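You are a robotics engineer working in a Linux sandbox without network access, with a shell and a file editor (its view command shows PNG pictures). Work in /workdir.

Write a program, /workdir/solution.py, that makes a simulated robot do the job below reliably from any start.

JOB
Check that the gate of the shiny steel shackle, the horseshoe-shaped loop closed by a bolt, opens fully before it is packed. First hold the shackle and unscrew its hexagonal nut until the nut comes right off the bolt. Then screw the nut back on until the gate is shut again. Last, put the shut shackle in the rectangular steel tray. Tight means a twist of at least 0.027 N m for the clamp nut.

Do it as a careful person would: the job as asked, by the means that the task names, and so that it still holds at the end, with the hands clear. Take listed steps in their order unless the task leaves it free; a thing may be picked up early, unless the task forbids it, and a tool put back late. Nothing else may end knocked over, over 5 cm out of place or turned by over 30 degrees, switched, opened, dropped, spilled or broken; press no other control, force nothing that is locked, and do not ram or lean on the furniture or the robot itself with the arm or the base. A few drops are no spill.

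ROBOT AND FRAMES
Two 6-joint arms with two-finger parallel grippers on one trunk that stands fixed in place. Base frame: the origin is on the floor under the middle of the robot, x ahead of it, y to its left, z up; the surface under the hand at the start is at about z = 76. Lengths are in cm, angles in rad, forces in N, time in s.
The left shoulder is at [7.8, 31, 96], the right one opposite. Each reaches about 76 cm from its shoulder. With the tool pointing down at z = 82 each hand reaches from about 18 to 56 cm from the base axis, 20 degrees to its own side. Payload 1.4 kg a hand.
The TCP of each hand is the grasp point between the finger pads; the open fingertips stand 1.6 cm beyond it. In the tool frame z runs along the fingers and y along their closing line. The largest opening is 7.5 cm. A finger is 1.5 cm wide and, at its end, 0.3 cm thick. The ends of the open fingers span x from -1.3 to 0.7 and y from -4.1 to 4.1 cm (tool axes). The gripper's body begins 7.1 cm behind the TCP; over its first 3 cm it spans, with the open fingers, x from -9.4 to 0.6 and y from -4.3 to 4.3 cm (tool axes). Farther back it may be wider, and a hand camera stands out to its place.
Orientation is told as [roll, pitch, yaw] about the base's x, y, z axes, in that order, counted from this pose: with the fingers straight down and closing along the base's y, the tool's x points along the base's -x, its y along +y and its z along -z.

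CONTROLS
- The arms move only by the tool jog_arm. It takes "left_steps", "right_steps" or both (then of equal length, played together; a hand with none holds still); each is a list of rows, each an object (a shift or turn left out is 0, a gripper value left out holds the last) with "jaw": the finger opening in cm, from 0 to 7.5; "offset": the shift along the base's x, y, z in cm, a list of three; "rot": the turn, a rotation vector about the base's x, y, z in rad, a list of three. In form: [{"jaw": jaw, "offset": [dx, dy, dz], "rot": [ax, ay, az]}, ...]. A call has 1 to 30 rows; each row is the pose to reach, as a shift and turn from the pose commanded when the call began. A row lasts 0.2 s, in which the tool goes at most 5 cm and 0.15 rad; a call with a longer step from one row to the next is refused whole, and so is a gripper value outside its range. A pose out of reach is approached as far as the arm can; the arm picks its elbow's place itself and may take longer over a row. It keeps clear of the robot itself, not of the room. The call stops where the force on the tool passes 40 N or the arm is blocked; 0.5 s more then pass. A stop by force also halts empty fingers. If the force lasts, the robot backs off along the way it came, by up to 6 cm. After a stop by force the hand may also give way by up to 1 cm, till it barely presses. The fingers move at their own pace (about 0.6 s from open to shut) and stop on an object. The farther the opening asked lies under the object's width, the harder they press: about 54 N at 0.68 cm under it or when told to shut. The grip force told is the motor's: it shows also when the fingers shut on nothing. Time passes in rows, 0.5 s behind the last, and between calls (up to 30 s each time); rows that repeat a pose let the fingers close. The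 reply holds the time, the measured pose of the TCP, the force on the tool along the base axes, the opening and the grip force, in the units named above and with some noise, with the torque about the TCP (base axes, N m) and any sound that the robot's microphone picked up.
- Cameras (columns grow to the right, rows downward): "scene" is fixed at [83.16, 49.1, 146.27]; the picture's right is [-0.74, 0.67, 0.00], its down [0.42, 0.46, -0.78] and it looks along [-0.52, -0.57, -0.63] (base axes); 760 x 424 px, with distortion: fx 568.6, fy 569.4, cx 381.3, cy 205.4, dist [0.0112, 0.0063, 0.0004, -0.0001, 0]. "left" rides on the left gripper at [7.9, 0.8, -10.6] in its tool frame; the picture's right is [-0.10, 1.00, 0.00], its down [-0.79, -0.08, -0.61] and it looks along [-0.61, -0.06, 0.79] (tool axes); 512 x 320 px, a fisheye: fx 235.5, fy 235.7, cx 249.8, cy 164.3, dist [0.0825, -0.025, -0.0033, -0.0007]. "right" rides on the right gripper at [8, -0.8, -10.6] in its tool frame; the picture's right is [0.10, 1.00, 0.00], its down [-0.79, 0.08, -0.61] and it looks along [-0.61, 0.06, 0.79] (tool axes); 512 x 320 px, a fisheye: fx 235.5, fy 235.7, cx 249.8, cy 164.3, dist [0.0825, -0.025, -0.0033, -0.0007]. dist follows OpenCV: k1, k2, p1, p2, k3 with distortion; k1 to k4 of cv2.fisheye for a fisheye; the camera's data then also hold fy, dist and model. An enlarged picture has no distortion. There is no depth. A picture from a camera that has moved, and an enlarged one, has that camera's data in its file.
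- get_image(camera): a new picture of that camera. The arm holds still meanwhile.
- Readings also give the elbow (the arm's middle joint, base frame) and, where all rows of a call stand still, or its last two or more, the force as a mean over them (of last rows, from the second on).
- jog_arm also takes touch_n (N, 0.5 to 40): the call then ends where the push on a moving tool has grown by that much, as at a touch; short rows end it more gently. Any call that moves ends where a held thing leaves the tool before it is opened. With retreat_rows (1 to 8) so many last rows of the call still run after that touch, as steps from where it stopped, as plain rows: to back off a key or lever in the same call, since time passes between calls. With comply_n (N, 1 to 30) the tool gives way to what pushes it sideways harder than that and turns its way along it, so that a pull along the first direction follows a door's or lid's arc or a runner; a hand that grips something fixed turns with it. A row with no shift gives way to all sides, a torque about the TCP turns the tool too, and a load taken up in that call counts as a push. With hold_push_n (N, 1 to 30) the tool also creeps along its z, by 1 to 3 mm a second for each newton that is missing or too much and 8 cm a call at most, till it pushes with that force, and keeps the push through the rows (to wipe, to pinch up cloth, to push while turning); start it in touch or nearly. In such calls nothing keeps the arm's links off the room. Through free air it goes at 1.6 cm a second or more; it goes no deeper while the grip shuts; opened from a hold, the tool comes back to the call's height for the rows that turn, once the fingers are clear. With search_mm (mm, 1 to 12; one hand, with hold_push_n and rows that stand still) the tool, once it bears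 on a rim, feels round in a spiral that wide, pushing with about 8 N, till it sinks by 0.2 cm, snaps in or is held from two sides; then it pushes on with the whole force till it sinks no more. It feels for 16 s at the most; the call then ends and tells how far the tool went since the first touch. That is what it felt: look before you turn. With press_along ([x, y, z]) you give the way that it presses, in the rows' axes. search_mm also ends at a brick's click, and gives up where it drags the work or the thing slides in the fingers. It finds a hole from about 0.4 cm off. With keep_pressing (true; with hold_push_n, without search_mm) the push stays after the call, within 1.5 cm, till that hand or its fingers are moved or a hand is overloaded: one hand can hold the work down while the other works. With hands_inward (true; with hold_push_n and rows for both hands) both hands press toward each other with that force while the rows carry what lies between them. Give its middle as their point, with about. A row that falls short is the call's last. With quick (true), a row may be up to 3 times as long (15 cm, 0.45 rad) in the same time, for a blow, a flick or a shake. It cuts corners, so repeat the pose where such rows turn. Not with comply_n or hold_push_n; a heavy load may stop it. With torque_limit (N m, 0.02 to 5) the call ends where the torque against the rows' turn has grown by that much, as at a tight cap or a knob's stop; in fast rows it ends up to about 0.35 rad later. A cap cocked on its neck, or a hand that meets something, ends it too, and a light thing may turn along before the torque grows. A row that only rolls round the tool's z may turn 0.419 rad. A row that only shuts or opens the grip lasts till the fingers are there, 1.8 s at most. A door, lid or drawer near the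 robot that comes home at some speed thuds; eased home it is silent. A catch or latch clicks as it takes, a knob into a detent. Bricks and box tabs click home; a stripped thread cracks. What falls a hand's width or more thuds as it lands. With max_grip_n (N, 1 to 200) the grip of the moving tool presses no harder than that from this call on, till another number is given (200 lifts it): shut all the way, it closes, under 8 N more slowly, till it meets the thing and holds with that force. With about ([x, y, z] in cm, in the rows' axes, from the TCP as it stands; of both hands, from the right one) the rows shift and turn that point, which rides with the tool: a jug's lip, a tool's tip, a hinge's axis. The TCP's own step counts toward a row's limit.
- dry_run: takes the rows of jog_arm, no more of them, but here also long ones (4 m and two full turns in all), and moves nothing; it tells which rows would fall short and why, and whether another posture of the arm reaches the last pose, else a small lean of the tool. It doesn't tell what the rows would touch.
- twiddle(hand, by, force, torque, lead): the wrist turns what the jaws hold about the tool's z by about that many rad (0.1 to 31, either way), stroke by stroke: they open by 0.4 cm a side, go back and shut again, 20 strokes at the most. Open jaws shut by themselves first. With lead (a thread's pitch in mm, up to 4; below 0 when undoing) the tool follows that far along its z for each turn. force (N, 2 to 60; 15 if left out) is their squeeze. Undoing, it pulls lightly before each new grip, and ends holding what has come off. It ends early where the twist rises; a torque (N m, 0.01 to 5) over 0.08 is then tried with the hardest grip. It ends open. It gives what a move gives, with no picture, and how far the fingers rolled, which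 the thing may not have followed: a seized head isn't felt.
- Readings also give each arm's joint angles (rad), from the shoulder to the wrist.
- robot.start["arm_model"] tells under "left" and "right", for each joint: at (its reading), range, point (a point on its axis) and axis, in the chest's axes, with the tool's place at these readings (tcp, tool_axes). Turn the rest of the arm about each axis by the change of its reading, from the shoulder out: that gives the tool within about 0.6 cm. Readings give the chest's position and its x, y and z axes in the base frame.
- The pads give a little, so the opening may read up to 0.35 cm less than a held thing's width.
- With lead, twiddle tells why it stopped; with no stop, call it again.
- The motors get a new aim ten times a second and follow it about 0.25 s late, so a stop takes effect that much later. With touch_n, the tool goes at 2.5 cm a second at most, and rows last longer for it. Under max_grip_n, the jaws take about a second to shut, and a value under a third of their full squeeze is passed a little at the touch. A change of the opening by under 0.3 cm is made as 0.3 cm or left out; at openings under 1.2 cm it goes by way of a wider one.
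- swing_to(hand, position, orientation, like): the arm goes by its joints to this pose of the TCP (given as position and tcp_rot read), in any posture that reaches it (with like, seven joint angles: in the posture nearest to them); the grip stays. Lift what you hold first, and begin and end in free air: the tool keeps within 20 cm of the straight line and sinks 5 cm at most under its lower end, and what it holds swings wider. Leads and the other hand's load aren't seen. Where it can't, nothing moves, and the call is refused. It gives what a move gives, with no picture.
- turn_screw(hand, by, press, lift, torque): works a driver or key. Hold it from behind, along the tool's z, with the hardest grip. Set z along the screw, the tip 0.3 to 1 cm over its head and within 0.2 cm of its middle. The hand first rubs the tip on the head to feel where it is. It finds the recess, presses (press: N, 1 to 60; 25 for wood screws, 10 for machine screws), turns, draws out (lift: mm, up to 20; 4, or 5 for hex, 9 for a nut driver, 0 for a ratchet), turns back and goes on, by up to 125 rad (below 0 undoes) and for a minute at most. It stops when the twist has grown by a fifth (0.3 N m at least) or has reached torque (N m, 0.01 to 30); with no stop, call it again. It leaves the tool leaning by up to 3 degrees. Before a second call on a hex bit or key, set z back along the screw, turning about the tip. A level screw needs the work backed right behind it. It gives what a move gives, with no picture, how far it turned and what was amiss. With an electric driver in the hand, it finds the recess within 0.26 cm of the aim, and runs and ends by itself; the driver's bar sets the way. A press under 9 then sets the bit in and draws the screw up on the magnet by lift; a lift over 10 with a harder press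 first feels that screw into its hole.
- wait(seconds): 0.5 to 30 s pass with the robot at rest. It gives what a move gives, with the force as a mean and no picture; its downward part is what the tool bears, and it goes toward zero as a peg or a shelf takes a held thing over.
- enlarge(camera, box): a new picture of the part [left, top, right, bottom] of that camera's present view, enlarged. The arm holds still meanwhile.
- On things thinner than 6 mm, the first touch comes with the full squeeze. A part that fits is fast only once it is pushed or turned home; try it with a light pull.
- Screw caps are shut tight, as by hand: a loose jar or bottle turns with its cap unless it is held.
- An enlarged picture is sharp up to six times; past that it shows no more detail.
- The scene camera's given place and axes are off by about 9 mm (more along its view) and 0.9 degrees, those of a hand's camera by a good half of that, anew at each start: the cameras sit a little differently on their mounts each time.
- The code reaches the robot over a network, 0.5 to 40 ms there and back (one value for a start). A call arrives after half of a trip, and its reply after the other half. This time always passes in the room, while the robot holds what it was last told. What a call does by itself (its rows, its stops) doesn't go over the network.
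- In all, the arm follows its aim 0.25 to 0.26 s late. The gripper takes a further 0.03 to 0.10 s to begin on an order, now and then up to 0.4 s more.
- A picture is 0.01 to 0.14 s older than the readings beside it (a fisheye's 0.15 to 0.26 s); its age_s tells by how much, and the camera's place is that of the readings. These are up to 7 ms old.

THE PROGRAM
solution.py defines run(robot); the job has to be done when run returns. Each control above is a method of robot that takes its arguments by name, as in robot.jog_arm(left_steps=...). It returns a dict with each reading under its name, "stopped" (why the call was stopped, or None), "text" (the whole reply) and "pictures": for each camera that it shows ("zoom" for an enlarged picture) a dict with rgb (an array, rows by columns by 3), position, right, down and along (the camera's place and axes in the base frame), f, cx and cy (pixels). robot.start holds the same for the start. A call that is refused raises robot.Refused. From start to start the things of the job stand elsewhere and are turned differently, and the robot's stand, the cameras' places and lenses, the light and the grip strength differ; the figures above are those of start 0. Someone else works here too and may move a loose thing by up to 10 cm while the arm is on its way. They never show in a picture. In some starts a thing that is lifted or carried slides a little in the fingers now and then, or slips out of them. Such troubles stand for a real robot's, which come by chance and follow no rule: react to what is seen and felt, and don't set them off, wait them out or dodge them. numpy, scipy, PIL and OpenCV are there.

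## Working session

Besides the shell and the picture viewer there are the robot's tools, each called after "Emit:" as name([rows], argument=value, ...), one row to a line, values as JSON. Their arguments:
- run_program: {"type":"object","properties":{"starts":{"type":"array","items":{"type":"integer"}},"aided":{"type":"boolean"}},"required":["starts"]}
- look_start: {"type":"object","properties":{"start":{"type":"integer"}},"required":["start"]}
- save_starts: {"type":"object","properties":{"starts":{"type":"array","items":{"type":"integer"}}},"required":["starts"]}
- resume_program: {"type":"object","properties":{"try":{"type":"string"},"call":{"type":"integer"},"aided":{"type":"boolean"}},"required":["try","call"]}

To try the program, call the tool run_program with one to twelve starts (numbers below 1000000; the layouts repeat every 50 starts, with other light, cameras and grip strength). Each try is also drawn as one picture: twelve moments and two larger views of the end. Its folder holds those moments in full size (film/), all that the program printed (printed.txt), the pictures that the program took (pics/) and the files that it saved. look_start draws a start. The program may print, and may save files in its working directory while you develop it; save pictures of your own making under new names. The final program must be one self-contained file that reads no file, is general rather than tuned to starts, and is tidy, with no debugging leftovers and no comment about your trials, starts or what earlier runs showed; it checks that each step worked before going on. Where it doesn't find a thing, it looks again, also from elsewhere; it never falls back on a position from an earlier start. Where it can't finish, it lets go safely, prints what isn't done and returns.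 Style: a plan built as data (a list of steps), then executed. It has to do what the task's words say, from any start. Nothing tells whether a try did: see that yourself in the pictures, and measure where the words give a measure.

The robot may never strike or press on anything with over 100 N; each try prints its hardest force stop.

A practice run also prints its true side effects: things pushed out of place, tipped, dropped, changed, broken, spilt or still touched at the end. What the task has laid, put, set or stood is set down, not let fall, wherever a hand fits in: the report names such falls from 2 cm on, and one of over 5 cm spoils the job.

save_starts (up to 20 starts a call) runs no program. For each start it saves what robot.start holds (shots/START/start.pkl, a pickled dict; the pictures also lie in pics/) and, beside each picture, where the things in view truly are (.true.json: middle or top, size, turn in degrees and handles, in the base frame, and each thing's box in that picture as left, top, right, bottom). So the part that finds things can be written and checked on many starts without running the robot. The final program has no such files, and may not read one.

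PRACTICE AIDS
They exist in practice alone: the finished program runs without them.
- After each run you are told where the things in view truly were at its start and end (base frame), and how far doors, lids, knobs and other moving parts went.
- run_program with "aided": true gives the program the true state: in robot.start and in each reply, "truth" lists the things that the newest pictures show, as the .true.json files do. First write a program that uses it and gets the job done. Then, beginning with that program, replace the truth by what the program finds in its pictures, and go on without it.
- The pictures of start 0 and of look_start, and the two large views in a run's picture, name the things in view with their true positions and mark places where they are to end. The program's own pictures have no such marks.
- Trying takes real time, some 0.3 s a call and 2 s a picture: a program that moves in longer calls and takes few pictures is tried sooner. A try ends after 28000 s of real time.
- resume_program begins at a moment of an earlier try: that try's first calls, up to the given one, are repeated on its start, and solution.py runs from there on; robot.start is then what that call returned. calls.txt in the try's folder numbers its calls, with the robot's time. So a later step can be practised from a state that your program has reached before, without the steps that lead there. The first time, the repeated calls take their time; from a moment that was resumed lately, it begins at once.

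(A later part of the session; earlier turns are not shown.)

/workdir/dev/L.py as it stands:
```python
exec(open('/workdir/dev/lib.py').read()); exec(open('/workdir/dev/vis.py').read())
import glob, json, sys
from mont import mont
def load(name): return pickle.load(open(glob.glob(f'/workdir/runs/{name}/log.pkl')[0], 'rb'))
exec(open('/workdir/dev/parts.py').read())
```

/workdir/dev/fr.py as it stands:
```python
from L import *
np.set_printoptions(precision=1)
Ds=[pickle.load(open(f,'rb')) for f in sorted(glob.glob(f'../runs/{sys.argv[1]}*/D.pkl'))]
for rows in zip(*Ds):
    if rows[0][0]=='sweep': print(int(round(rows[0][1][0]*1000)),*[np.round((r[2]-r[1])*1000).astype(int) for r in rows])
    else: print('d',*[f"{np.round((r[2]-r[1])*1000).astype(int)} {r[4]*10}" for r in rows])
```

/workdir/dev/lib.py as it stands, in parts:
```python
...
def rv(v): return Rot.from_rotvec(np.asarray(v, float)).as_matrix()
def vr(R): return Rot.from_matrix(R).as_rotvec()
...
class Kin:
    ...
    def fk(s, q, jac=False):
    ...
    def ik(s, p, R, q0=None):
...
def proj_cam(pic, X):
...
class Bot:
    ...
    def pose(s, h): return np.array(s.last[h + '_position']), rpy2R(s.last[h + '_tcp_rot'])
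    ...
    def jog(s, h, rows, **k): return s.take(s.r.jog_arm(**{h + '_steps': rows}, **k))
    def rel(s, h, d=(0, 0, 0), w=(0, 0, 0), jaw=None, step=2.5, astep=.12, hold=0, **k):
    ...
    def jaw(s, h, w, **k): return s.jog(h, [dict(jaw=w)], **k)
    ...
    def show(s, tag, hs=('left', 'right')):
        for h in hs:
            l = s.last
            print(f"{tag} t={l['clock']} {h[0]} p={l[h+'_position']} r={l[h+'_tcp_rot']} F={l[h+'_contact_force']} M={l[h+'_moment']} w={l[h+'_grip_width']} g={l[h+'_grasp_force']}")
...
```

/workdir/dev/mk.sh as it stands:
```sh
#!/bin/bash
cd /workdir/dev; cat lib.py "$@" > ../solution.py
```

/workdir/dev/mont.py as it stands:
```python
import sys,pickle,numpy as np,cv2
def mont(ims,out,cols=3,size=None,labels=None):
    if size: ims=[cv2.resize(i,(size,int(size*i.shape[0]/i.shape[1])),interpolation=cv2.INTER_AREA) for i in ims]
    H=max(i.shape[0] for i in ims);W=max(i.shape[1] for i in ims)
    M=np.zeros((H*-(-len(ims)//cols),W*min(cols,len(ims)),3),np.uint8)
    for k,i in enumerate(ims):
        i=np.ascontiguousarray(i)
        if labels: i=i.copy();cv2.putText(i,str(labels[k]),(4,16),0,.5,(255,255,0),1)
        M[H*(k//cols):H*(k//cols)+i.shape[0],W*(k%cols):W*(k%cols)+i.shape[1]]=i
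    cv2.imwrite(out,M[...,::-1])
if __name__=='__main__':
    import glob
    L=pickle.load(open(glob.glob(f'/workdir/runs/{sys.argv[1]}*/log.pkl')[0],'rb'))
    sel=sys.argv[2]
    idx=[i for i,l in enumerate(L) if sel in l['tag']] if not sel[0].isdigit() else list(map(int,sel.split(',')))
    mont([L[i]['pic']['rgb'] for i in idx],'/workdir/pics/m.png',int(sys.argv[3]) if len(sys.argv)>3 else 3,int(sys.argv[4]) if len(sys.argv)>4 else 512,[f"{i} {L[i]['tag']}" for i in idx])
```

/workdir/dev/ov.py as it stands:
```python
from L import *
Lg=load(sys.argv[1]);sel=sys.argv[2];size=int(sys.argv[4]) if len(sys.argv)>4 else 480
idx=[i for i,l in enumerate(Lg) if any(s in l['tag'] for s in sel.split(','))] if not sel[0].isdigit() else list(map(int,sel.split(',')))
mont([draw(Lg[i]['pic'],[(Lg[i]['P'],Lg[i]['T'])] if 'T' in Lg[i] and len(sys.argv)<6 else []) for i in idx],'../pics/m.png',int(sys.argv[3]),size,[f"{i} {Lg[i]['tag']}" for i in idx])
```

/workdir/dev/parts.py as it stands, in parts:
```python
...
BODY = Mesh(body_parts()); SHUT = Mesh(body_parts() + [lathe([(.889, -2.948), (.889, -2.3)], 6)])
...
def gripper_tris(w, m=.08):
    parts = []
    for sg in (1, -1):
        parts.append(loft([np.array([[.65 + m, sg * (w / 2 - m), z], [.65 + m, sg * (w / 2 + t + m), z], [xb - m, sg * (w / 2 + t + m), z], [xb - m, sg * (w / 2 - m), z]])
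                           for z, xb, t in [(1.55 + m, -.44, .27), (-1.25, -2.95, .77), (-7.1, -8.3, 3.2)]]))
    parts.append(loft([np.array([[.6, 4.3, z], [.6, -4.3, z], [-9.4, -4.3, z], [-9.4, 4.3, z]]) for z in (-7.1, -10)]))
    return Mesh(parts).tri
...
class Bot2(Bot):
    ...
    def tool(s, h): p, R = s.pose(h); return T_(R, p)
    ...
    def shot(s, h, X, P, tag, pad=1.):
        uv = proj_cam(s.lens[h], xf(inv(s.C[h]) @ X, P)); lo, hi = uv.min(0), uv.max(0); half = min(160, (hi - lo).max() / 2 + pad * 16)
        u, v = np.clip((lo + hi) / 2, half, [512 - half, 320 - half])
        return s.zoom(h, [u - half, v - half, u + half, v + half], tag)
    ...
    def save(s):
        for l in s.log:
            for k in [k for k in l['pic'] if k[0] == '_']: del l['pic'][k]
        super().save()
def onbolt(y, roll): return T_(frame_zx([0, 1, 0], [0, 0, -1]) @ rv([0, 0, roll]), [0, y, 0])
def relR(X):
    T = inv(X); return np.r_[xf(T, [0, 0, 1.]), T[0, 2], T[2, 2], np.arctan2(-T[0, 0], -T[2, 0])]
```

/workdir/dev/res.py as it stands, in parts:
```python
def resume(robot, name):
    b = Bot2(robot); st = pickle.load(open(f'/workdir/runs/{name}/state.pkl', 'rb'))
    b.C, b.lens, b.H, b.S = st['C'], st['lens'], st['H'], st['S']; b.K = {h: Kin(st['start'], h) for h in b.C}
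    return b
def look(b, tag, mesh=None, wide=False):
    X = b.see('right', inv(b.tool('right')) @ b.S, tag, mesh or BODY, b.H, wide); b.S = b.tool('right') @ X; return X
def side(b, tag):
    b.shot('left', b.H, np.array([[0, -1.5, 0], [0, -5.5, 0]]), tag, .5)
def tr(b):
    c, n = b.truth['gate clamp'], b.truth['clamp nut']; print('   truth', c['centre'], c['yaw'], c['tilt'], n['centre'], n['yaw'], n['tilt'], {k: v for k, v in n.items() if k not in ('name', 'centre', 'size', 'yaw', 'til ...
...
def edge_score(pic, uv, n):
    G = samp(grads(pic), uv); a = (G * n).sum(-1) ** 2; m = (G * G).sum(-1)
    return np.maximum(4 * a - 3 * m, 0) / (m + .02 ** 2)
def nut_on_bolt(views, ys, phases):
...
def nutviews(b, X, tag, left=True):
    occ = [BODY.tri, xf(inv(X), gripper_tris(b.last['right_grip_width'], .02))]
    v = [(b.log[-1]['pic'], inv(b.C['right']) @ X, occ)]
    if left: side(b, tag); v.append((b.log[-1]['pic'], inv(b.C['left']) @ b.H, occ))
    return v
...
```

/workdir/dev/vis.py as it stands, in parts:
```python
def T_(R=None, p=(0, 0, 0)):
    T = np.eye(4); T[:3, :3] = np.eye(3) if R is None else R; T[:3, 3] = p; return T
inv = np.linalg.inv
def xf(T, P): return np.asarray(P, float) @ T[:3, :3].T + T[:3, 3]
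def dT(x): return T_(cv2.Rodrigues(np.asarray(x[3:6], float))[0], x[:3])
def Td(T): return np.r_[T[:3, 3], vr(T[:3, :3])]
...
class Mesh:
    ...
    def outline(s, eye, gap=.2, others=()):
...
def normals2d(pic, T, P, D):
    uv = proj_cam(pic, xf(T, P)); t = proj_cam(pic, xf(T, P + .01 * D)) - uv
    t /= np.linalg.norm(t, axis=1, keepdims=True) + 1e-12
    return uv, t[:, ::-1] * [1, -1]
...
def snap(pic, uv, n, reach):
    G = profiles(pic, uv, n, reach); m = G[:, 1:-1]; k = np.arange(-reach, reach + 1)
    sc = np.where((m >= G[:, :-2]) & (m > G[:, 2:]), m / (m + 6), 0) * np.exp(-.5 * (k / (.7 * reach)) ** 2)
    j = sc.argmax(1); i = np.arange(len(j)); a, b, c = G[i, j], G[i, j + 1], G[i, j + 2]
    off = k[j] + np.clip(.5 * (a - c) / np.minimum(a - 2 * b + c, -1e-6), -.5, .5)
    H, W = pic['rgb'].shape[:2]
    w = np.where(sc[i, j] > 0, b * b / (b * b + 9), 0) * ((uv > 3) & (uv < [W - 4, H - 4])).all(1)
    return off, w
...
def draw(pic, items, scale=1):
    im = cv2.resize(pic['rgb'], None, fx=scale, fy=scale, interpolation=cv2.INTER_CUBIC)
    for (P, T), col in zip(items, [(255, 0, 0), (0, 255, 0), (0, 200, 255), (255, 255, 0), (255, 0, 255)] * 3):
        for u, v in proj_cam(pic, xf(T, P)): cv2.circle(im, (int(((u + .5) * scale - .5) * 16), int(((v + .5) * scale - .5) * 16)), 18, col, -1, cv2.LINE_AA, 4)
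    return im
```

Emit:
run_program(starts=[1,14], aided=true)

```text
start 1: the program ran to its end; ended at 45 s after 35 calls; force stops 0; side effects: none; picture: runs/010_start1/film.png
truly, at the start (base frame, cm): gate clamp middle [57.1, 9.6, 77.4], turned 0.0 degrees; steel tray middle [41.8, -7.4, 78.0], turned -66.0 degrees; clamp nut middle [53.8, 7.5, 77.6], turned 0.0 degrees; rusty plate middle [46.9, -37.3, 76.1], turned -135.0 degrees; scrap plate middle [53.3, -30.9, 76.1], turned -135.0 degrees; angle iron middle [59.4, -25.3, 77.7], turned 126.0 degrees; stone chip middle [63.0, -23.3, 76.8], turned -104.0 degrees; stone chip middle [64.6, -19.9, 76.7], turned -78.0 degrees
truly, at the end (base frame, cm): gate clamp middle [57.1, 9.6, 77.4], turned 0.0 degrees; steel tray middle [41.8, -7.4, 78.0], turned -66.0 degrees; clamp nut middle [53.8, 7.5, 77.6], turned 0.0 degrees; angle iron middle [59.4, -25.3, 77.7], turned 126.0 degrees; stone chip middle [70.9, -15.0, 76.3], turned -170.0 degrees; stone chip middle [75.5, -10.7, 76.4], turned 155.0 degrees; scrap plate middle [53.3, -30.9, 76.1], turned -135.0 degrees; rusty plate middle [46.9, -37.3, 76.1], turned -135.0 degrees

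start 14: the program ran to its end; ended at 44 s after 35 calls; force stops 0; side effects: none; picture: runs/010_start14/film.png
truly, at the start (base frame, cm): gate clamp middle [57.1, 9.6, 77.4], turned 0.0 degrees; steel tray middle [34.4, -14.9, 78.0], turned -156.0 degrees; rusty plate middle [46.9, -37.3, 76.1], turned -135.0 degrees; scrap plate middle [53.3, -30.9, 76.1], turned -135.0 degrees; clamp nut middle [53.8, 7.5, 77.6], turned 0.0 degrees; angle iron middle [59.4, -25.3, 77.7], turned 126.0 degrees; stone chip middle [63.0, -23.3, 76.8], turned -104.0 degrees; stone chip middle [64.6, -19.9, 76.7], turned -78.0 degrees; stone chip middle [65.5, -26.3, 76.5], turned -125.0 degrees
truly, at the end (base frame, cm): gate clamp middle [57.1, 9.6, 77.4], turned 0.0 degrees; steel tray middle [34.4, -14.9, 78.0], turned -156.0 degrees; clamp nut middle [53.8, 7.5, 77.6], turned 0.0 degrees; stone chip middle [64.6, -19.9, 76.7], turned -78.0 degrees; angle iron middle [59.4, -25.3, 77.7], turned 126.0 degrees; stone chip middle [63.0, -23.3, 76.8], turned -104.0 degrees; stone chip middle [70.9, -15.0, 76.3], turned -170.0 degrees; stone chip middle [75.5, -10.7, 76.4], turned 155.0 degrees; scrap plate middle [53.3, -30.9, 76.1], turned -135.0 degrees; stone chip middle [65.5, -26.3, 76.5], turned -125.0 degrees; rusty plate middle [46.9, -37.3, 76.1], turned -135.0 degrees
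```

```bash
cd /workdir/dev; python3 fr.py 010
```

```text
-40 [ 4 21  5 13  6  2] [ 5 17 12 10  9  7]
-35 [ 0 14 -1  5  3  0] [ 4 12  6  2  7  3]
-30 [-3 10 -6 -2 -1 -1] [ 0  6  2 -4  2  0]
-25 [ -3   5 -10  -5  -5  -2] [-1  2 -5 -3  1 -5]
-20 [-2  0 -6 -5 -2 -2] [-5 -2 -5 -6 -7 -6]
-15 [ -2  -4 -11  -1  -4  -6] [ -3  -9   0 -11  -2  -3]
-10 [-3 -9 -5 -9 -6  1] [-5 -9 -2 -5 -9 -6]
-5 [ -2 -10  -7  -6  -5  -5] [-4 -9 -2 -6 -4 -2]
0 [-5 -9 -8 -2 -5 -3] [ -5 -11  -7  -4 -10  -7]
5 [-5 -6 -6  5 -8 -4] [ -4 -10  -5  -7  -5  -4]
10 [ -2 -10   1  -4  -5   0] [-7 -9 -4 -7 -8 -5]
40 [ 0 -8 -5 -6 -1  1] [-6 -8  1 -9 -6 -7]
35 [ 1 -5  2  0  3  5] [-2 -4  7 -5 -1 -3]
30 [4 2 4 7 6 0] [0 2 6 2 4 2]
25 [0 5 9 0 1 2] [ 1  5 13 -6  0  2]
20 [1 9 9 3 0 3] [ 2 10  3  1  4  8]
15 [ 5 12 12  5  6  5] [ 5 14  7  1  7  5]
10 [ 2 13 10  2  3  1] [ 2 16  6  2  4 -1]
5 [-1 15  9  0 -2  1] [ 4 13 10  3  6  6]
0 [ 4 14  9  3  3  5] [ 4  9 12  5  5  1]
-5 [ 2 12  7  8  3  5] [ 5  9 17 -1  7  5]
-10 [ 4 14  3 12  7  7] [ 2  8 15  2  1  1]
-40 [ 4 12 11  6  4  5] [ 9 13  2 14 10  6]
0 [ -3  -8 -16 -13  -3  -2] [ -1 -14  -3 -18  -3  -4]
40 [-5 -9 -3 -6 -6 -2] [-5 -9 -3 -4 -7 -5]
0 [-2 20 11  5 -5  2] [ 2 12  8 17  2  3]
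d [-1  7  5  0 -1 -4] [-0.8 -1.2 -5.1] [0 1 3 0 1 3] [-0.5 -0.6 -1.6]
d [ 1  0  2 -1  1  5] [-0.6  0.2 -0.5] [ 2  3  0 -5  5  0] [ 0.7  0.5 -0.7]
d [ 0  4  1  5 -2 -1] [-1.  -0.4 -3. ] [ 0  5  0  2 -3 -1] [-0.7  0.  -2.8]
d [ 2  0 -3  3  2  2] [-0.4  0.8  0.5] [-1 -2  3 -6 -2  2] [ 0.2 -0.1  0.7]
d [-2  2  4  0 -4  0] [-0.8 -0.8 -2.3] [ 0  3  5 -4  4 -3] [-0.1 -0.9 -3.1]
d [-2  1  3 -3 -3 -2] [ 0.1 -0.6 -1.1] [ 1  2  3 -6  0 -3] [ 0.   0.6 -1. ]
d [-2  1 -1  0 -1 -1] [ 0.6 -0.5 -0.3] [ 0  0  4 -3  0  1] [-0.2 -0.5 -1. ]
d [ 0 -2  1 -1  1  2] [-0.2 -0.1  0.4] [ 0  0  1  1 -2 -2] [-0.4 -0.1 -0.6]
```

```bash
cd /workdir/dev; cat > arm.py <<'E'
BAND = np.array([.0032, .0095, .0062, .004, .004, .003])
class Arm:
    def __init__(s, b, h):
        s.b, s.h, s.K = b, h, b.K[h]; s.bias = np.zeros(6); s.rebase()
    def now(s): return s.K.ik(*s.b.pose(s.h), s.b.q(s.h))[0]
    def rebase(s): s.cmd = s.now() + s.bias
    def follow(s, poses, free=True, jaw=None, hold=0, **k):
        q = s.now(); p0, R0_ = s.K.fk(s.cmd); rows = []
        for T in poses:
            qn = s.K.ik(T[:3, 3], T[:3, :3], q)[0]; cmd = qn + s.bias + BAND * np.tanh((qn - q) / .0015); q = qn
            p, R = s.K.fk(cmd); rows.append(dict(offset=(p - p0).tolist(), rot=vr(R @ R0_.T).tolist()))
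            if jaw is not None: rows[-1]['jaw'] = jaw
        rep = s.b.jog(s.h, rows + rows[-1:] * hold, **k); s.cmd = cmd
        if rep['stopped']: print('  STOP', rep['stopped']); s.rebase()
        elif free:
            sl = s.cmd - s.now() - s.bias; s.bias += sl - np.clip(sl, -BAND, BAND)
        return rep
    def line(s, T, step=2., **k):
        A = s.b.tool(s.h); d = T[:3, 3] - A[:3, 3]; w = vr(T[:3, :3] @ A[:3, :3].T)
        n = int(max(1, np.ceil(np.linalg.norm(d) / step), np.ceil(np.linalg.norm(w) / .1)))
        return s.follow([T_(rv(w * t) @ A[:3, :3], A[:3, 3] + d * t) for t in np.arange(1, n + 1) / n], **k)
    def settle(s, T, tol=.06, n=6, **k):
        es = []
        for i in range(n + 1):
            e = Td(inv(T) @ s.b.tool(s.h)); es.append(round(float(np.linalg.norm(e[:3])), 2))
            if (np.linalg.norm(e[:3]) < tol and np.linalg.norm(e[3:]) < .02) or i == n: break
            s.line(T, **k)
        print('  settle', es)
    def screw(s, S, y, roll, by, lead=.15, da=.11, **k):
        n = int(np.ceil(abs(by) / da))
        return s.follow([S @ onbolt(y + lead * a / 2 / np.pi, roll + a) for a in by * np.arange(1, n + 1) / n], **k)
def keepstate(b, **k):
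    pickle.dump(dict(C=b.C, lens=b.lens, H=b.H, S=b.S, start=b.start, **k), open('state.pkl', 'wb'))
E
sed -i "s/^    return b$/    b.start = st['start']; b.st = st; return b/" res.py
cat > e8.py <<'E'
def run(robot):
    b = resume(robot, '008_start1'); ny = b.st['ny']; ph = b.st['ph']; a = Arm(b, 'right')
    try:
        for k in range(16):
            y = min(-3.87, ny - .7)
            for it in range(3):
                a.settle(b.S @ onbolt(y, ph)); X = look(b, 'in'); e = relR(X)
                if np.abs(e[:3] - [0, y + 1, 0]).max() < .1: break
            b.jaw('right', 0, max_grip_n=30)
            by = -np.pi if ny > -3.55 else -2.094
            a.screw(b.S, y, ph, by, free=False); b.show('turn', ['right']); y += .15 * by / 2 / np.pi
            X = look(b, 'out'); r = nut_on_bolt(nutviews(b, X, 'out')[:1], ny + np.arange(-.5, .2, .01), np.arange(0, 1.047, .04))
            print('NUT', k, r); ny = r[0]; tr(b)
            if ny < -3.45:
                S = b.S; a.line(S @ onbolt(y - .8, ph + by), free=False, hold=1); b.show('pull')
                X = look(b, 'pull'); r = nut_on_bolt(nutviews(b, X, 'pull')[:1], ny + np.arange(-1., .2, .01), np.arange(0, 1.047, .04)); print('NUT pull', r); tr(b)
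                if r[0] < ny - .2 or relR(X)[1] - 1 < y - .4: break
                a.line(S @ onbolt(y, ph + by), free=False); b.S = S
            b.jaw('right', 2.7); a.screw(b.S, y, ph + by, -by, 0)
        keepstate(b, ny=ny, ph=ph, y=y, cmd=a.cmd, bias=a.bias); b.rel('right')
    finally:
        b.save()
E
./mk.sh vis.py parts.py res.py arm.py e8.py
```

```text
(no output)
```

Emit:
resume_program(try="008_start1", call=142, aided=true)

```text
start 1: the program ran to its end; ended at 290 s after 111 calls; force stops 0; side effects: gate clamp is still touched; gate clamp/cap is still touched; picture: runs/011_start1/film.png
truly, at the start (base frame, cm): gate clamp middle [57.1, 9.6, 77.4], turned 0.0 degrees; steel tray middle [41.8, -7.4, 78.0], turned -66.0 degrees; clamp nut middle [53.8, 7.5, 77.6], turned 0.0 degrees; rusty plate middle [46.9, -37.3, 76.1], turned -135.0 degrees; scrap plate middle [53.3, -30.9, 76.1], turned -135.0 degrees; angle iron middle [59.4, -25.3, 77.7], turned 126.0 degrees; stone chip middle [63.0, -23.3, 76.8], turned -104.0 degrees; stone chip middle [64.6, -19.9, 76.7], turned -78.0 degrees
truly, at the end (base frame, cm): gate clamp middle [50.5, 0.9, 94.4], turned -28.0 degrees; steel tray middle [41.8, -7.4, 78.0], turned -66.0 degrees; clamp nut middle [45.7, -0.1, 95.1], turned 128.0 degrees; stone chip middle [63.0, -23.3, 76.8], turned -104.0 degrees; stone chip middle [75.5, -10.7, 76.4], turned 155.0 degrees; angle iron middle [59.4, -25.3, 77.7], turned 126.0 degrees; scrap plate middle [53.3, -30.9, 76.1], turned -135.0 degrees; stone chip middle [87.2, 7.1, 76.3], turned 24.0 degrees; rusty plate middle [46.9, -37.3, 76.1], turned -135.0 degrees; sheet offcut middle [88.7, 10.6, 76.1], turned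 -135.0 degrees; stone chip middle [89.7, 6.2, 76.4], turned -77.0 degrees
0 60 {}
  settle [0.15, 0.1, 0.26, 0.16, 0.18, 0.08, 0.08]
see in right 0.67 pose [-0.098 -3.139 -0.212  0.015 -0.004  1.753] d [-0.022  0.002  0.259  0.007 -0.005  0.015]
  settle [0.24, 0.17, 0.18, 0.1, 0.1, 0.18, 0.04]
see in right 0.67 pose [-0.116 -3.127 -0.019  0.     0.001  1.751] d [ 0.092 -0.034 -0.001  0.001 -0.    -0.   ]
  settle [0.12, 0.09, 0.1, 0.06, 0.09, 0.03]
see in right 0.69 pose [-0.034 -3.179  0.014 -0.005 -0.005  1.754] d [ 0.067  0.018 -0.039 -0.001 -0.    -0.003]
turn t=262.6 r p=[45.0, -0.37, 96.59] r=[-1.114, 0.138, 2.522] F=[-0.2, 0.4, 2.6] M=[-0.09, 0.18, 0.0] w=1.6 g=31.0
see out right 0.7 pose [ 0.205 -3.584 -0.004 -0.046  0.004 -1.386] d [-0.091  0.32  -0.183 -0.006  0.007 -0.06 ]
NUT 3 [-3.484  0.76   0.714]
   truth [50.5, 0.8, 94.5] -29.0 60 [46.0, 0.3, 94.9] -52.0 60 {}
pull t=263.7 l p=[51.99, 1.27, 94.57] r=[-0.736, -0.52, -0.171] F=[-0.8, -0.7, -1.4] M=[0.04, -0.24, 0.0] w=5.62 g=52.4
pull t=263.7 r p=[44.55, -0.41, 96.66] r=[-1.134, 0.162, 2.471] F=[4.3, 3.1, -1.3] M=[-0.17, 0.17, 0.12] w=1.6 g=31.1
see pull right 0.74 pose [ 0.049 -3.313 -0.003  0.059  0.008 -1.392] d [-0.259 -0.606  0.031 -0.002  0.007  0.048]
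NUT pull [-3.524  0.8    0.698]
   truth [50.2, 0.5, 94.5] -29.0 60 [45.8, 0.0, 95.0] -52.0 61 {}
  settle [0.22, 0.06, 0.05]
see in right 0.68 pose [-0.278 -2.909 -0.268  0.059 -0.01   1.759] d [ 0.136 -0.303  0.299  0.014 -0.011  0.06 ]
  settle [0.51, 0.12, 0.14, 0.06]
see in right 0.69 pose [ 0.129 -3.228  0.13   0.     0.008  1.752] d [-0.087  0.028 -0.116 -0.007  0.001  0.   ]
  settle [0.18, 0.15, 0.22, 0.14, 0.07, 0.15, 0.05]
see in right 0.67 pose [ 0.126 -3.218 -0.116  0.004 -0.002  1.756] d [-0.142  0.075  0.143  0.001 -0.004  0.004]
turn t=287.9 r p=[44.94, -0.19, 96.55] r=[-1.114, 0.147, 2.526] F=[0.0, -0.1, 2.5] M=[-0.09, 0.09, 0.02] w=1.6 g=31.3
see out right 0.74 pose [-0.086 -3.387  0.056  0.007 -0.003 -1.389] d [ 0.065  0.111 -0.296 -0.     0.007 -0.012]
NUT 4 [-3.644  0.76   0.565]
   truth [50.5, 0.9, 94.4] -28.0 61 [46.0, 0.3, 94.9] 128.0 61 {}
pull t=289.0 l p=[52.24, 1.64, 94.49] r=[-0.728, -0.524, -0.166] F=[0.6, 0.4, -1.0] M=[-0.04, -0.04, -0.04] w=5.62 g=52.6
pull t=289.0 r p=[44.59, -0.66, 96.8] r=[-1.122, 0.152, 2.52] F=[4.7, 2.5, -1.1] M=[0.0, -0.01, -0.01] w=1.6 g=31.8
see pull right 0.77 pose [-0.127 -3.913 -0.045  0.02   0.004 -1.395] d [ 0.044 -0.11   0.062 -0.002  0.004  0.004]
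NUT pull [-4.214  0.84   0.452]
   truth [50.5, 0.9, 94.4] -28.0 61 [45.7, -0.1, 95.1] 128.0 61 {}
```

```bash
cd /workdir/dev; grep -E "NUT|see out|STOP|settle" ../runs/011_start1/printed.txt | head -16| cut -c1-100; tail -2 ../runs/011_start1/calls.txt; python3 ov.py 011_start1 pull 4 480 raw
```

```text
  settle [0.57, 0.36, 0.36, 0.15, 0.1, 0.21, 0.1]
  settle [0.43, 0.21, 0.1, 0.13, 0.1, 0.07, 0.07]
see out right 0.74 pose [ 0.09  -3.054 -0.015  0.01   0.002 -1.382] d [ 0.015 -0.149 -0.23  -0.007 -
NUT 0 [-3.284  0.8    0.695]
  settle [0.3, 0.03]
  settle [0.14, 0.18, 0.08, 0.09, 0.05]
see out right 0.73 pose [ 0.087 -3.149 -0.01  -0.002  0.002 -1.385] d [-0.177  0.1   -0.168 -0.004 -
NUT 1 [-3.374  0.76   0.679]
  settle [0.16, 0.14, 0.16, 0.09, 0.1, 0.14, 0.05]
  settle [0.32, 0.04]
  settle [0.25, 0.07, 0.08, 0.11, 0.12, 0.21, 0.16]
see out right 0.72 pose [-0.104 -3.323  0.026 -0.004 -0.003 -1.391] d [ 0.012  0.2   -0.084  0.003  
NUT 2 [-3.464  0.8    0.687]
NUT pull [-3.494  0.8    0.659]
  settle [0.15, 0.1, 0.26, 0.16, 0.18, 0.08, 0.08]
  settle [0.24, 0.17, 0.18, 0.1, 0.1, 0.18, 0.04]
252 289.1 s enlarge
253 289.9 s jog_arm
```

View /workdir/pics/m.png

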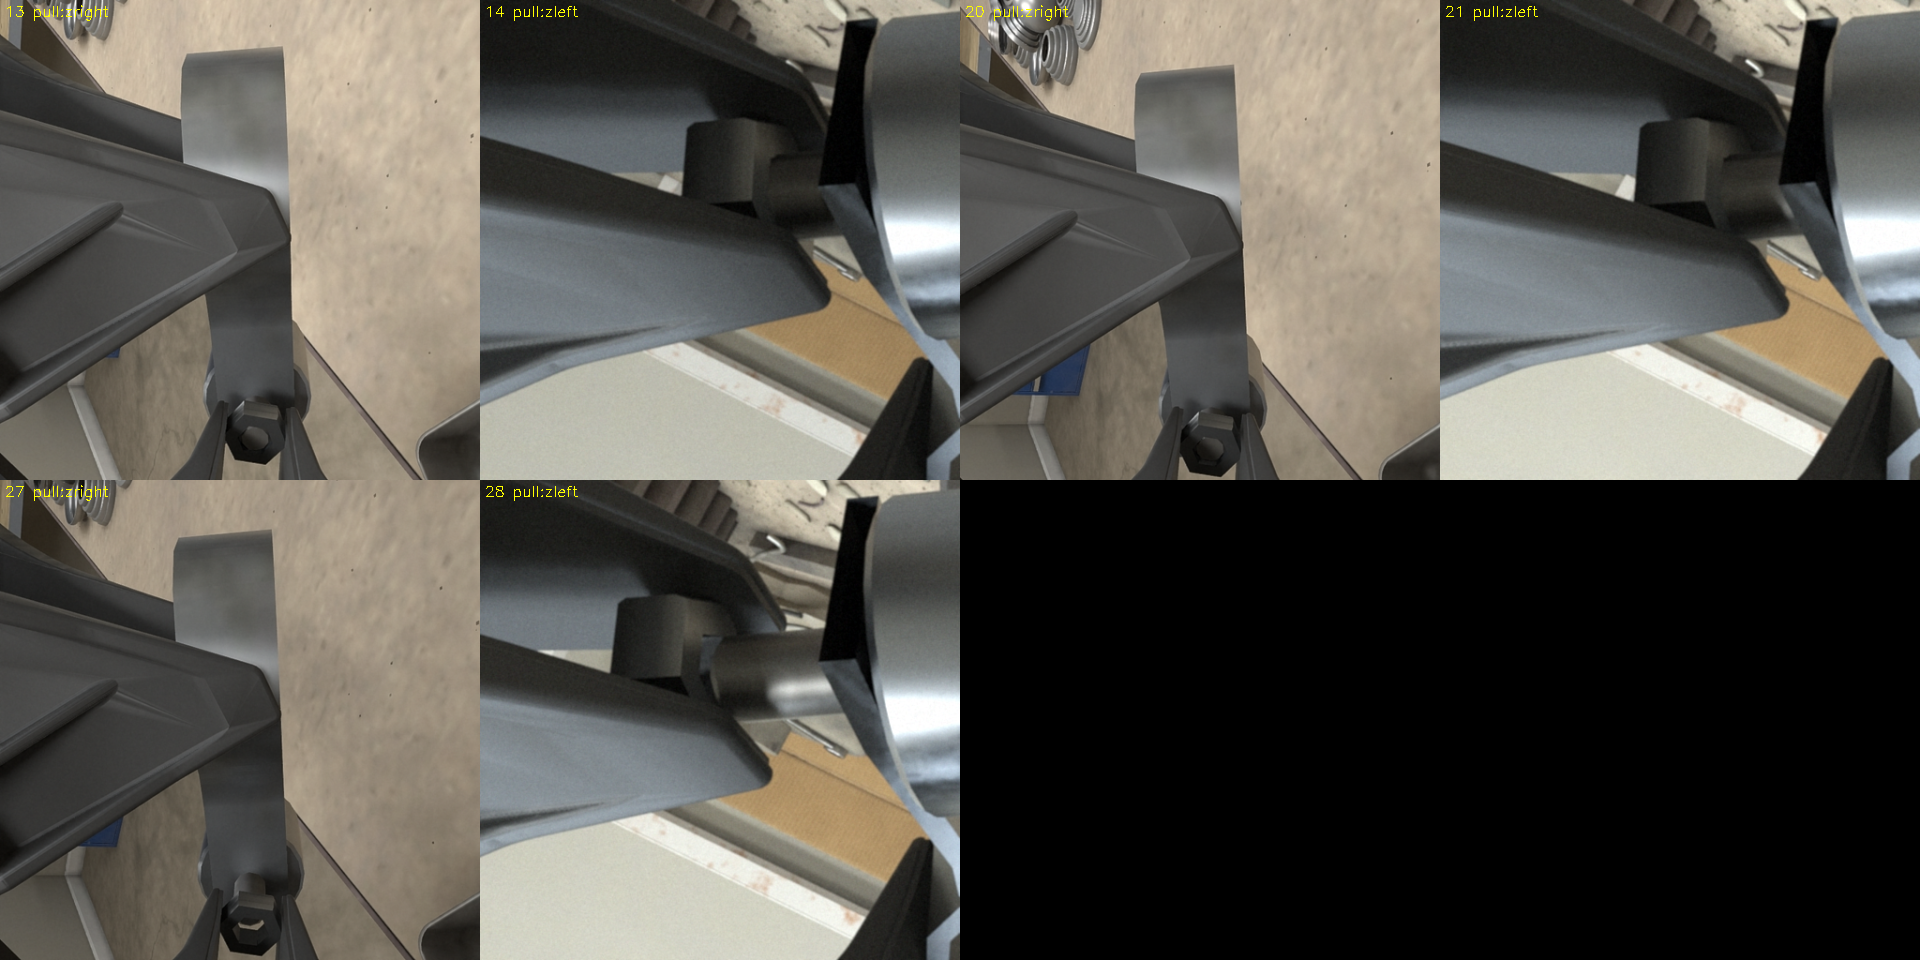

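```bash
cd /workdir/dev; cat > e9.py <<'E'
def run(robot):
    b = resume(robot, '011_start1'); a = Arm(b, 'right'); a.cmd, a.bias = b.st['cmd'], b.st['bias']
    try:
        a.line(b.S @ onbolt(-5.4, -1.39))
        for roll in (-1.0, -.5, 0, .5, 1., -.7):
            a.settle(b.S @ onbolt(-5.3, roll), n=2); X = look(b, 'off'); b.shot('right', np.eye(4), np.array([[0, 0, .2], [0, 0, 2.5]]), 'nut', 1.5); side(b, 'nut')
        keepstate(b, cmd=a.cmd, bias=a.bias); b.rel('right')
    finally:
        b.save()
E
./mk.sh vis.py parts.py res.py arm.py e9.py
```

```text
(no output)
```

Emit:
resume_program(try="011_start1", call=253, aided=true)

```text
start 1: the program ran to its end; ended at 309 s after 32 calls; force stops 0; side effects: gate clamp is still touched; gate clamp/cap is still touched; picture: runs/012_start1/film.png
truly, at the start (base frame, cm): gate clamp middle [57.1, 9.6, 77.4], turned 0.0 degrees; steel tray middle [41.8, -7.4, 78.0], turned -66.0 degrees; clamp nut middle [53.8, 7.5, 77.6], turned 0.0 degrees; rusty plate middle [46.9, -37.3, 76.1], turned -135.0 degrees; scrap plate middle [53.3, -30.9, 76.1], turned -135.0 degrees; angle iron middle [59.4, -25.3, 77.7], turned 126.0 degrees; stone chip middle [63.0, -23.3, 76.8], turned -104.0 degrees; stone chip middle [64.6, -19.9, 76.7], turned -78.0 degrees
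truly, at the end (base frame, cm): gate clamp middle [50.5, 1.0, 94.4], turned -28.0 degrees; steel tray middle [41.8, -7.4, 78.0], turned -66.0 degrees; clamp nut middle [45.5, -0.6, 95.3], turned 97.0 degrees; stone chip middle [75.5, -10.7, 76.4], turned 155.0 degrees; angle iron middle [59.4, -25.3, 77.7], turned 126.0 degrees; scrap plate middle [53.3, -30.9, 76.1], turned -135.0 degrees; stone chip middle [87.2, 7.1, 76.3], turned 24.0 degrees; rusty plate middle [46.9, -37.3, 76.1], turned -135.0 degrees; sheet offcut middle [88.7, 10.6, 76.1], turned -135.0 degrees; stone chip middle [89.7, 6.2, 76.4], turned -77.0 degrees
  settle [0.39, 0.61, 0.35]
see off right 0.7 pose [-0.065 -4.427 -0.369  0.006 -0.006 -0.998] d [-0.191  0.115  0.09   0.001 -0.002  0.009]
  settle [0.39, 0.43, 0.34]
see off right 0.81 pose [ 0.141 -4.546  0.37  -0.003  0.006 -0.499] d [-0.082  0.185 -0.041 -0.002  0.002  0.001]
  settle [0.46, 0.11, 0.26]
see off right 0.8 pose [-0.152 -4.233  0.235 -0.009  0.009  0.005] d [ 0.124 -0.043  0.032 -0.    -0.003 -0.003]
  settle [0.28, 0.24, 0.16]
see off right 0.78 pose [ 0.127 -4.356  0.031  0.001  0.003  0.504] d [-0.125  0.068 -0.23  -0.009 -0.     0.004]
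  settle [0.14, 0.19, 0.1]
see off right 0.71 pose [-0.082 -4.087 -0.298 -0.009 -0.004  1.005] d [ 0.197 -0.209  0.3    0.006 -0.004 -0.006]
  settle [0.37, 0.41, 0.22]
see off right 0.7 pose [ 0.047 -4.441 -0.193  0.012 -0.003 -0.702] d [-0.048  0.06   0.002  0.003  0.004  0.005]
```

```bash
cd /workdir/dev; tail -1 ../runs/012_start1/calls.txt; python3 ov.py 012_start1 1,4,7,13,2,5,8,14 4 480 raw
```

```text
285 308.6 s jog_arm
```

View /workdir/pics/m.png

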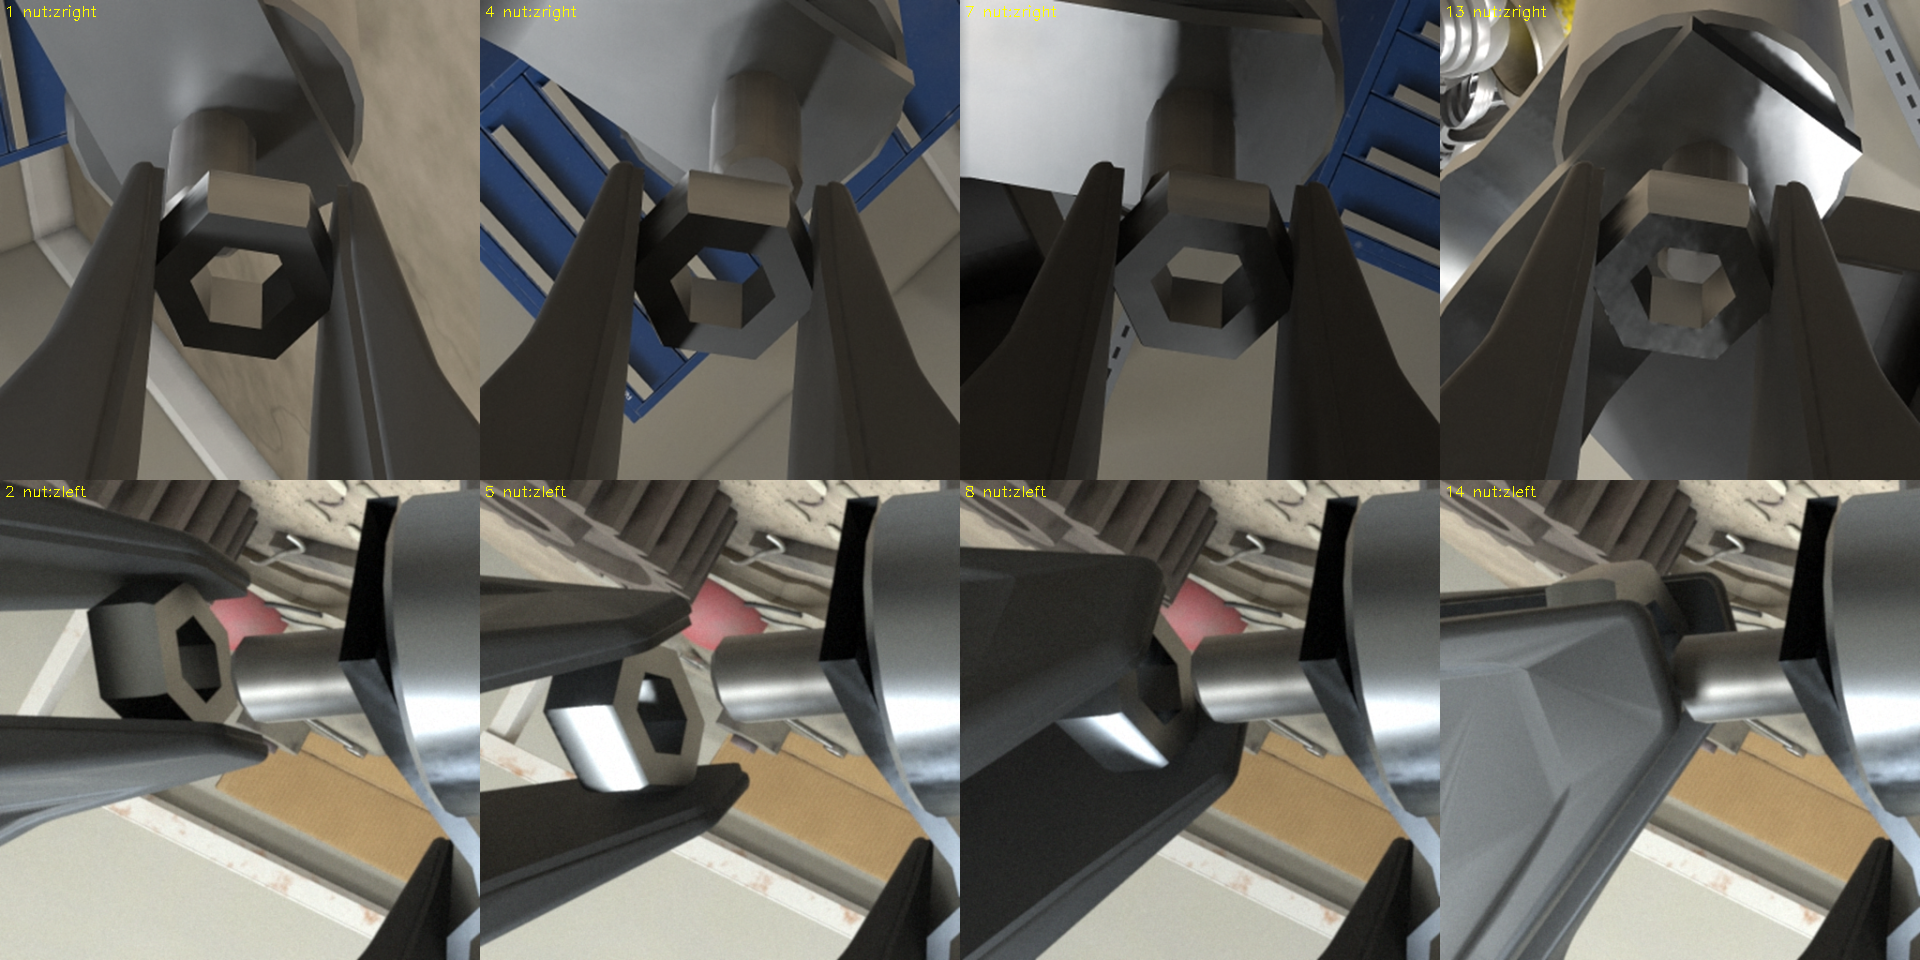

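```bash
cd /workdir/dev; cat >> arm.py <<'E'
def ring_nut(ro=.885, ri=.48, h=.324):
    a = np.arange(6) * np.pi / 3
    V = np.vstack([np.c_[r * np.cos(a), np.full(6, y), r * np.sin(a)] for r, y in [(ro, -h), (ro, h), (ri, h), (ri, -h)]])
    return V, [[k * 6 + i, (k + 1) % 4 * 6 + i, (k + 1) % 4 * 6 + (i + 1) % 6, k * 6 + (i + 1) % 6] for k in range(4) for i in range(6)]
NUT = Mesh([ring_nut()])
def refine_multi(views, mesh, Y, sig, reaches=(8, 6, 4, 3, 3), gap=.06, Y0=None):
    Y0 = Y if Y0 is None else Y0; W0 = 1 / np.asarray(sig, float) ** 2
    for reach in reaches:
        A = []; B = []; W = []
        for pic, T, occ in views:
            P, D, _, _ = mesh.outline(inv(T @ Y)[:3, 3], gap, [xf(inv(Y), o) for o in occ])
            if len(P) == 0: continue
            uv, n = normals2d(pic, T @ Y, P, D); off, w = snap(pic, uv, n, reach)
            A.append(np.stack([((proj_cam(pic, xf(T @ Y @ dT(e * 1e-4), P)) - uv) * n).sum(1) / 1e-4 for e in np.eye(6)], 1)); B.append(off); W.append(w)
        A = np.vstack(A); off = np.concatenate(B); w = np.concatenate(W); x = np.zeros(6); x0 = Td(inv(Y0) @ Y); c = max(reach / 4, .7)
        for it in range(6):
            ww = w / (1 + ((off - A @ x) / (c * (3 if it == 0 else 1.5))) ** 2) ** 2 / (c * c * 4)
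            x = np.linalg.solve(A.T @ (A * ww[:, None]) + np.diag(W0), A.T @ (ww * off) - W0 * x0)
        Y = Y @ dT(x)
    return Y, float((w * np.exp(-.5 * (off - A @ x) ** 2)).mean())
def free_nut(views, Y):
    best = None
    G = np.mgrid[-.3:.31:.04, -.4:.41:.04, -.3:.31:.04].reshape(3, -1).T
    for ph in np.arange(0, 1.04, .07):
        N = Y @ dT([0, 0, 0, 0, ph, 0]); S = 0; cnt = 0
        for pic, T, occ in views:
            P, D, _, _ = NUT.outline(inv(T @ N)[:3, 3], .2, [xf(inv(N), o) for o in occ])
            if len(P) == 0: continue
            S = S + edge_score(pic, proj_cam(pic, xf(T @ N, P + G[:, None])), normals2d(pic, T @ N, P, D)[1]).sum(1); cnt += len(P)
        if best is None or S.max() / cnt > best[0]: best = (S.max() / cnt, N @ T_(None, G[S.argmax()]))
    return refine_multi(views, NUT, best[1], (.3, .3, .3, .05, .1, .05), (5, 4, 3, 3))
E
echo "exec(open('/workdir/dev/res.py').read());exec(open('/workdir/dev/arm.py').read())" >> L.py
cat > t1.py <<'E'
from L import *
Lg=load('012_start1');st=pickle.load(open('../runs/012_start1/state.pkl','rb'));C=st['C'];H=st['H'];ims=[];VV=[]
for i in range(0,18,3):
    X=Lg[i]['X'];occ=[BODY.tri,xf(inv(X),gripper_tris(1.7,0))]
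    v=[(Lg[i]['pic'],inv(C['right'])@X,occ),(Lg[i+1]['pic'],inv(C['right'])@X,occ),(Lg[i+2]['pic'],inv(C['left'])@H,occ)]
    t=time.time();Y,sc=free_nut([v[0],v[2]],inv(X)@T_(None,[0,0,.7])@inv(onbolt(0,0)));t=time.time()-t
    Y1,sc1=refine_multi(v[1:2],NUT,Y,(.5,.5,.5,.1,.1,.1));Y2,sc2=refine_multi(v[1:],NUT,Y,(.5,.5,.5,.1,.1,.1))
    print(round(t,1),*[f"{Td(X@y@onbolt(0,0))} {s:.2f}" for y,s in((Y,sc),(Y1,sc1),(Y2,sc2))]);VV.append((v,Y2))
    if i in(0,3): ims+=[draw(p,[(NUT.outline(inv(T@Y2)[:3,3],.08,[xf(inv(Y2),o) for o in occ])[0],T@Y2),(BODY.outline(inv(T)[:3,3],.1,occ[1:])[0],T)]) for p,T,_ in v[1:]]
mont(ims,'../pics/m.png',4,480)
for k,vals in enumerate([(.865,.875,.885,.895),(.46,.47,.48,.49,.5),(.31,.317,.324,.33,.34)]):
    for x in vals:
        a=[.885,.48,.324];a[k]=x;print(x,round(np.mean([refine_multi(v[1:],Mesh([ring_nut(*a)]),Y,(.5,.5,.5,.1,.1,.1),(4,3,3))[1] for v,Y in VV]),3),end='; ')
E
python3 t1.py
```

```text
0.7 [-0.059  0.019  1.01  -0.013  0.044  0.06 ] 0.41 [0.142 0.006 0.693 0.002 0.051 0.071] 0.58 [-0.019  0.016  0.929 -0.007  0.042  0.059] 0.34
0.6 [-0.078  0.017  1.021 -0.014  0.035  0.076] 0.48 [0.122 0.008 0.718 0.001 0.049 0.071] 0.60 [-0.082  0.017  0.999  0.002  0.023  0.062] 0.34
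0.5 [-0.051  0.012  0.979  0.008  0.033  0.07 ] 0.47 [0.123 0.011 0.716 0.01  0.05  0.078] 0.57 [-0.024  0.013  0.919  0.016  0.037  0.064] 0.32
0.5 [-0.025  0.011  0.946 -0.002  0.04   0.09 ] 0.44 [0.138 0.01  0.697 0.005 0.051 0.082] 0.59 [-0.005  0.024  0.909  0.     0.041  0.094] 0.38
0.5 [-0.057  0.011  0.978  0.018  0.028  0.069] 0.43 [0.133 0.01  0.704 0.005 0.051 0.08 ] 0.61 [-0.03   0.014  0.934  0.013  0.034  0.063] 0.38
0.7 [-0.027  0.008  0.961  0.008  0.043  0.08 ] 0.42 [0.128 0.008 0.711 0.003 0.05  0.074] 0.59 [-0.046  0.016  0.965  0.001  0.038  0.062] 0.32
0.865 0.354; 0.875 0.353; 0.885 0.363; 0.895 0.369; 0.46 0.297; 0.47 0.323; 0.48 0.363; 0.49 0.378; 0.5 0.35; 0.31 0.333; 0.317 0.344; 0.324 0.363; 0.33 0.381; 0.34 0.406; 
```

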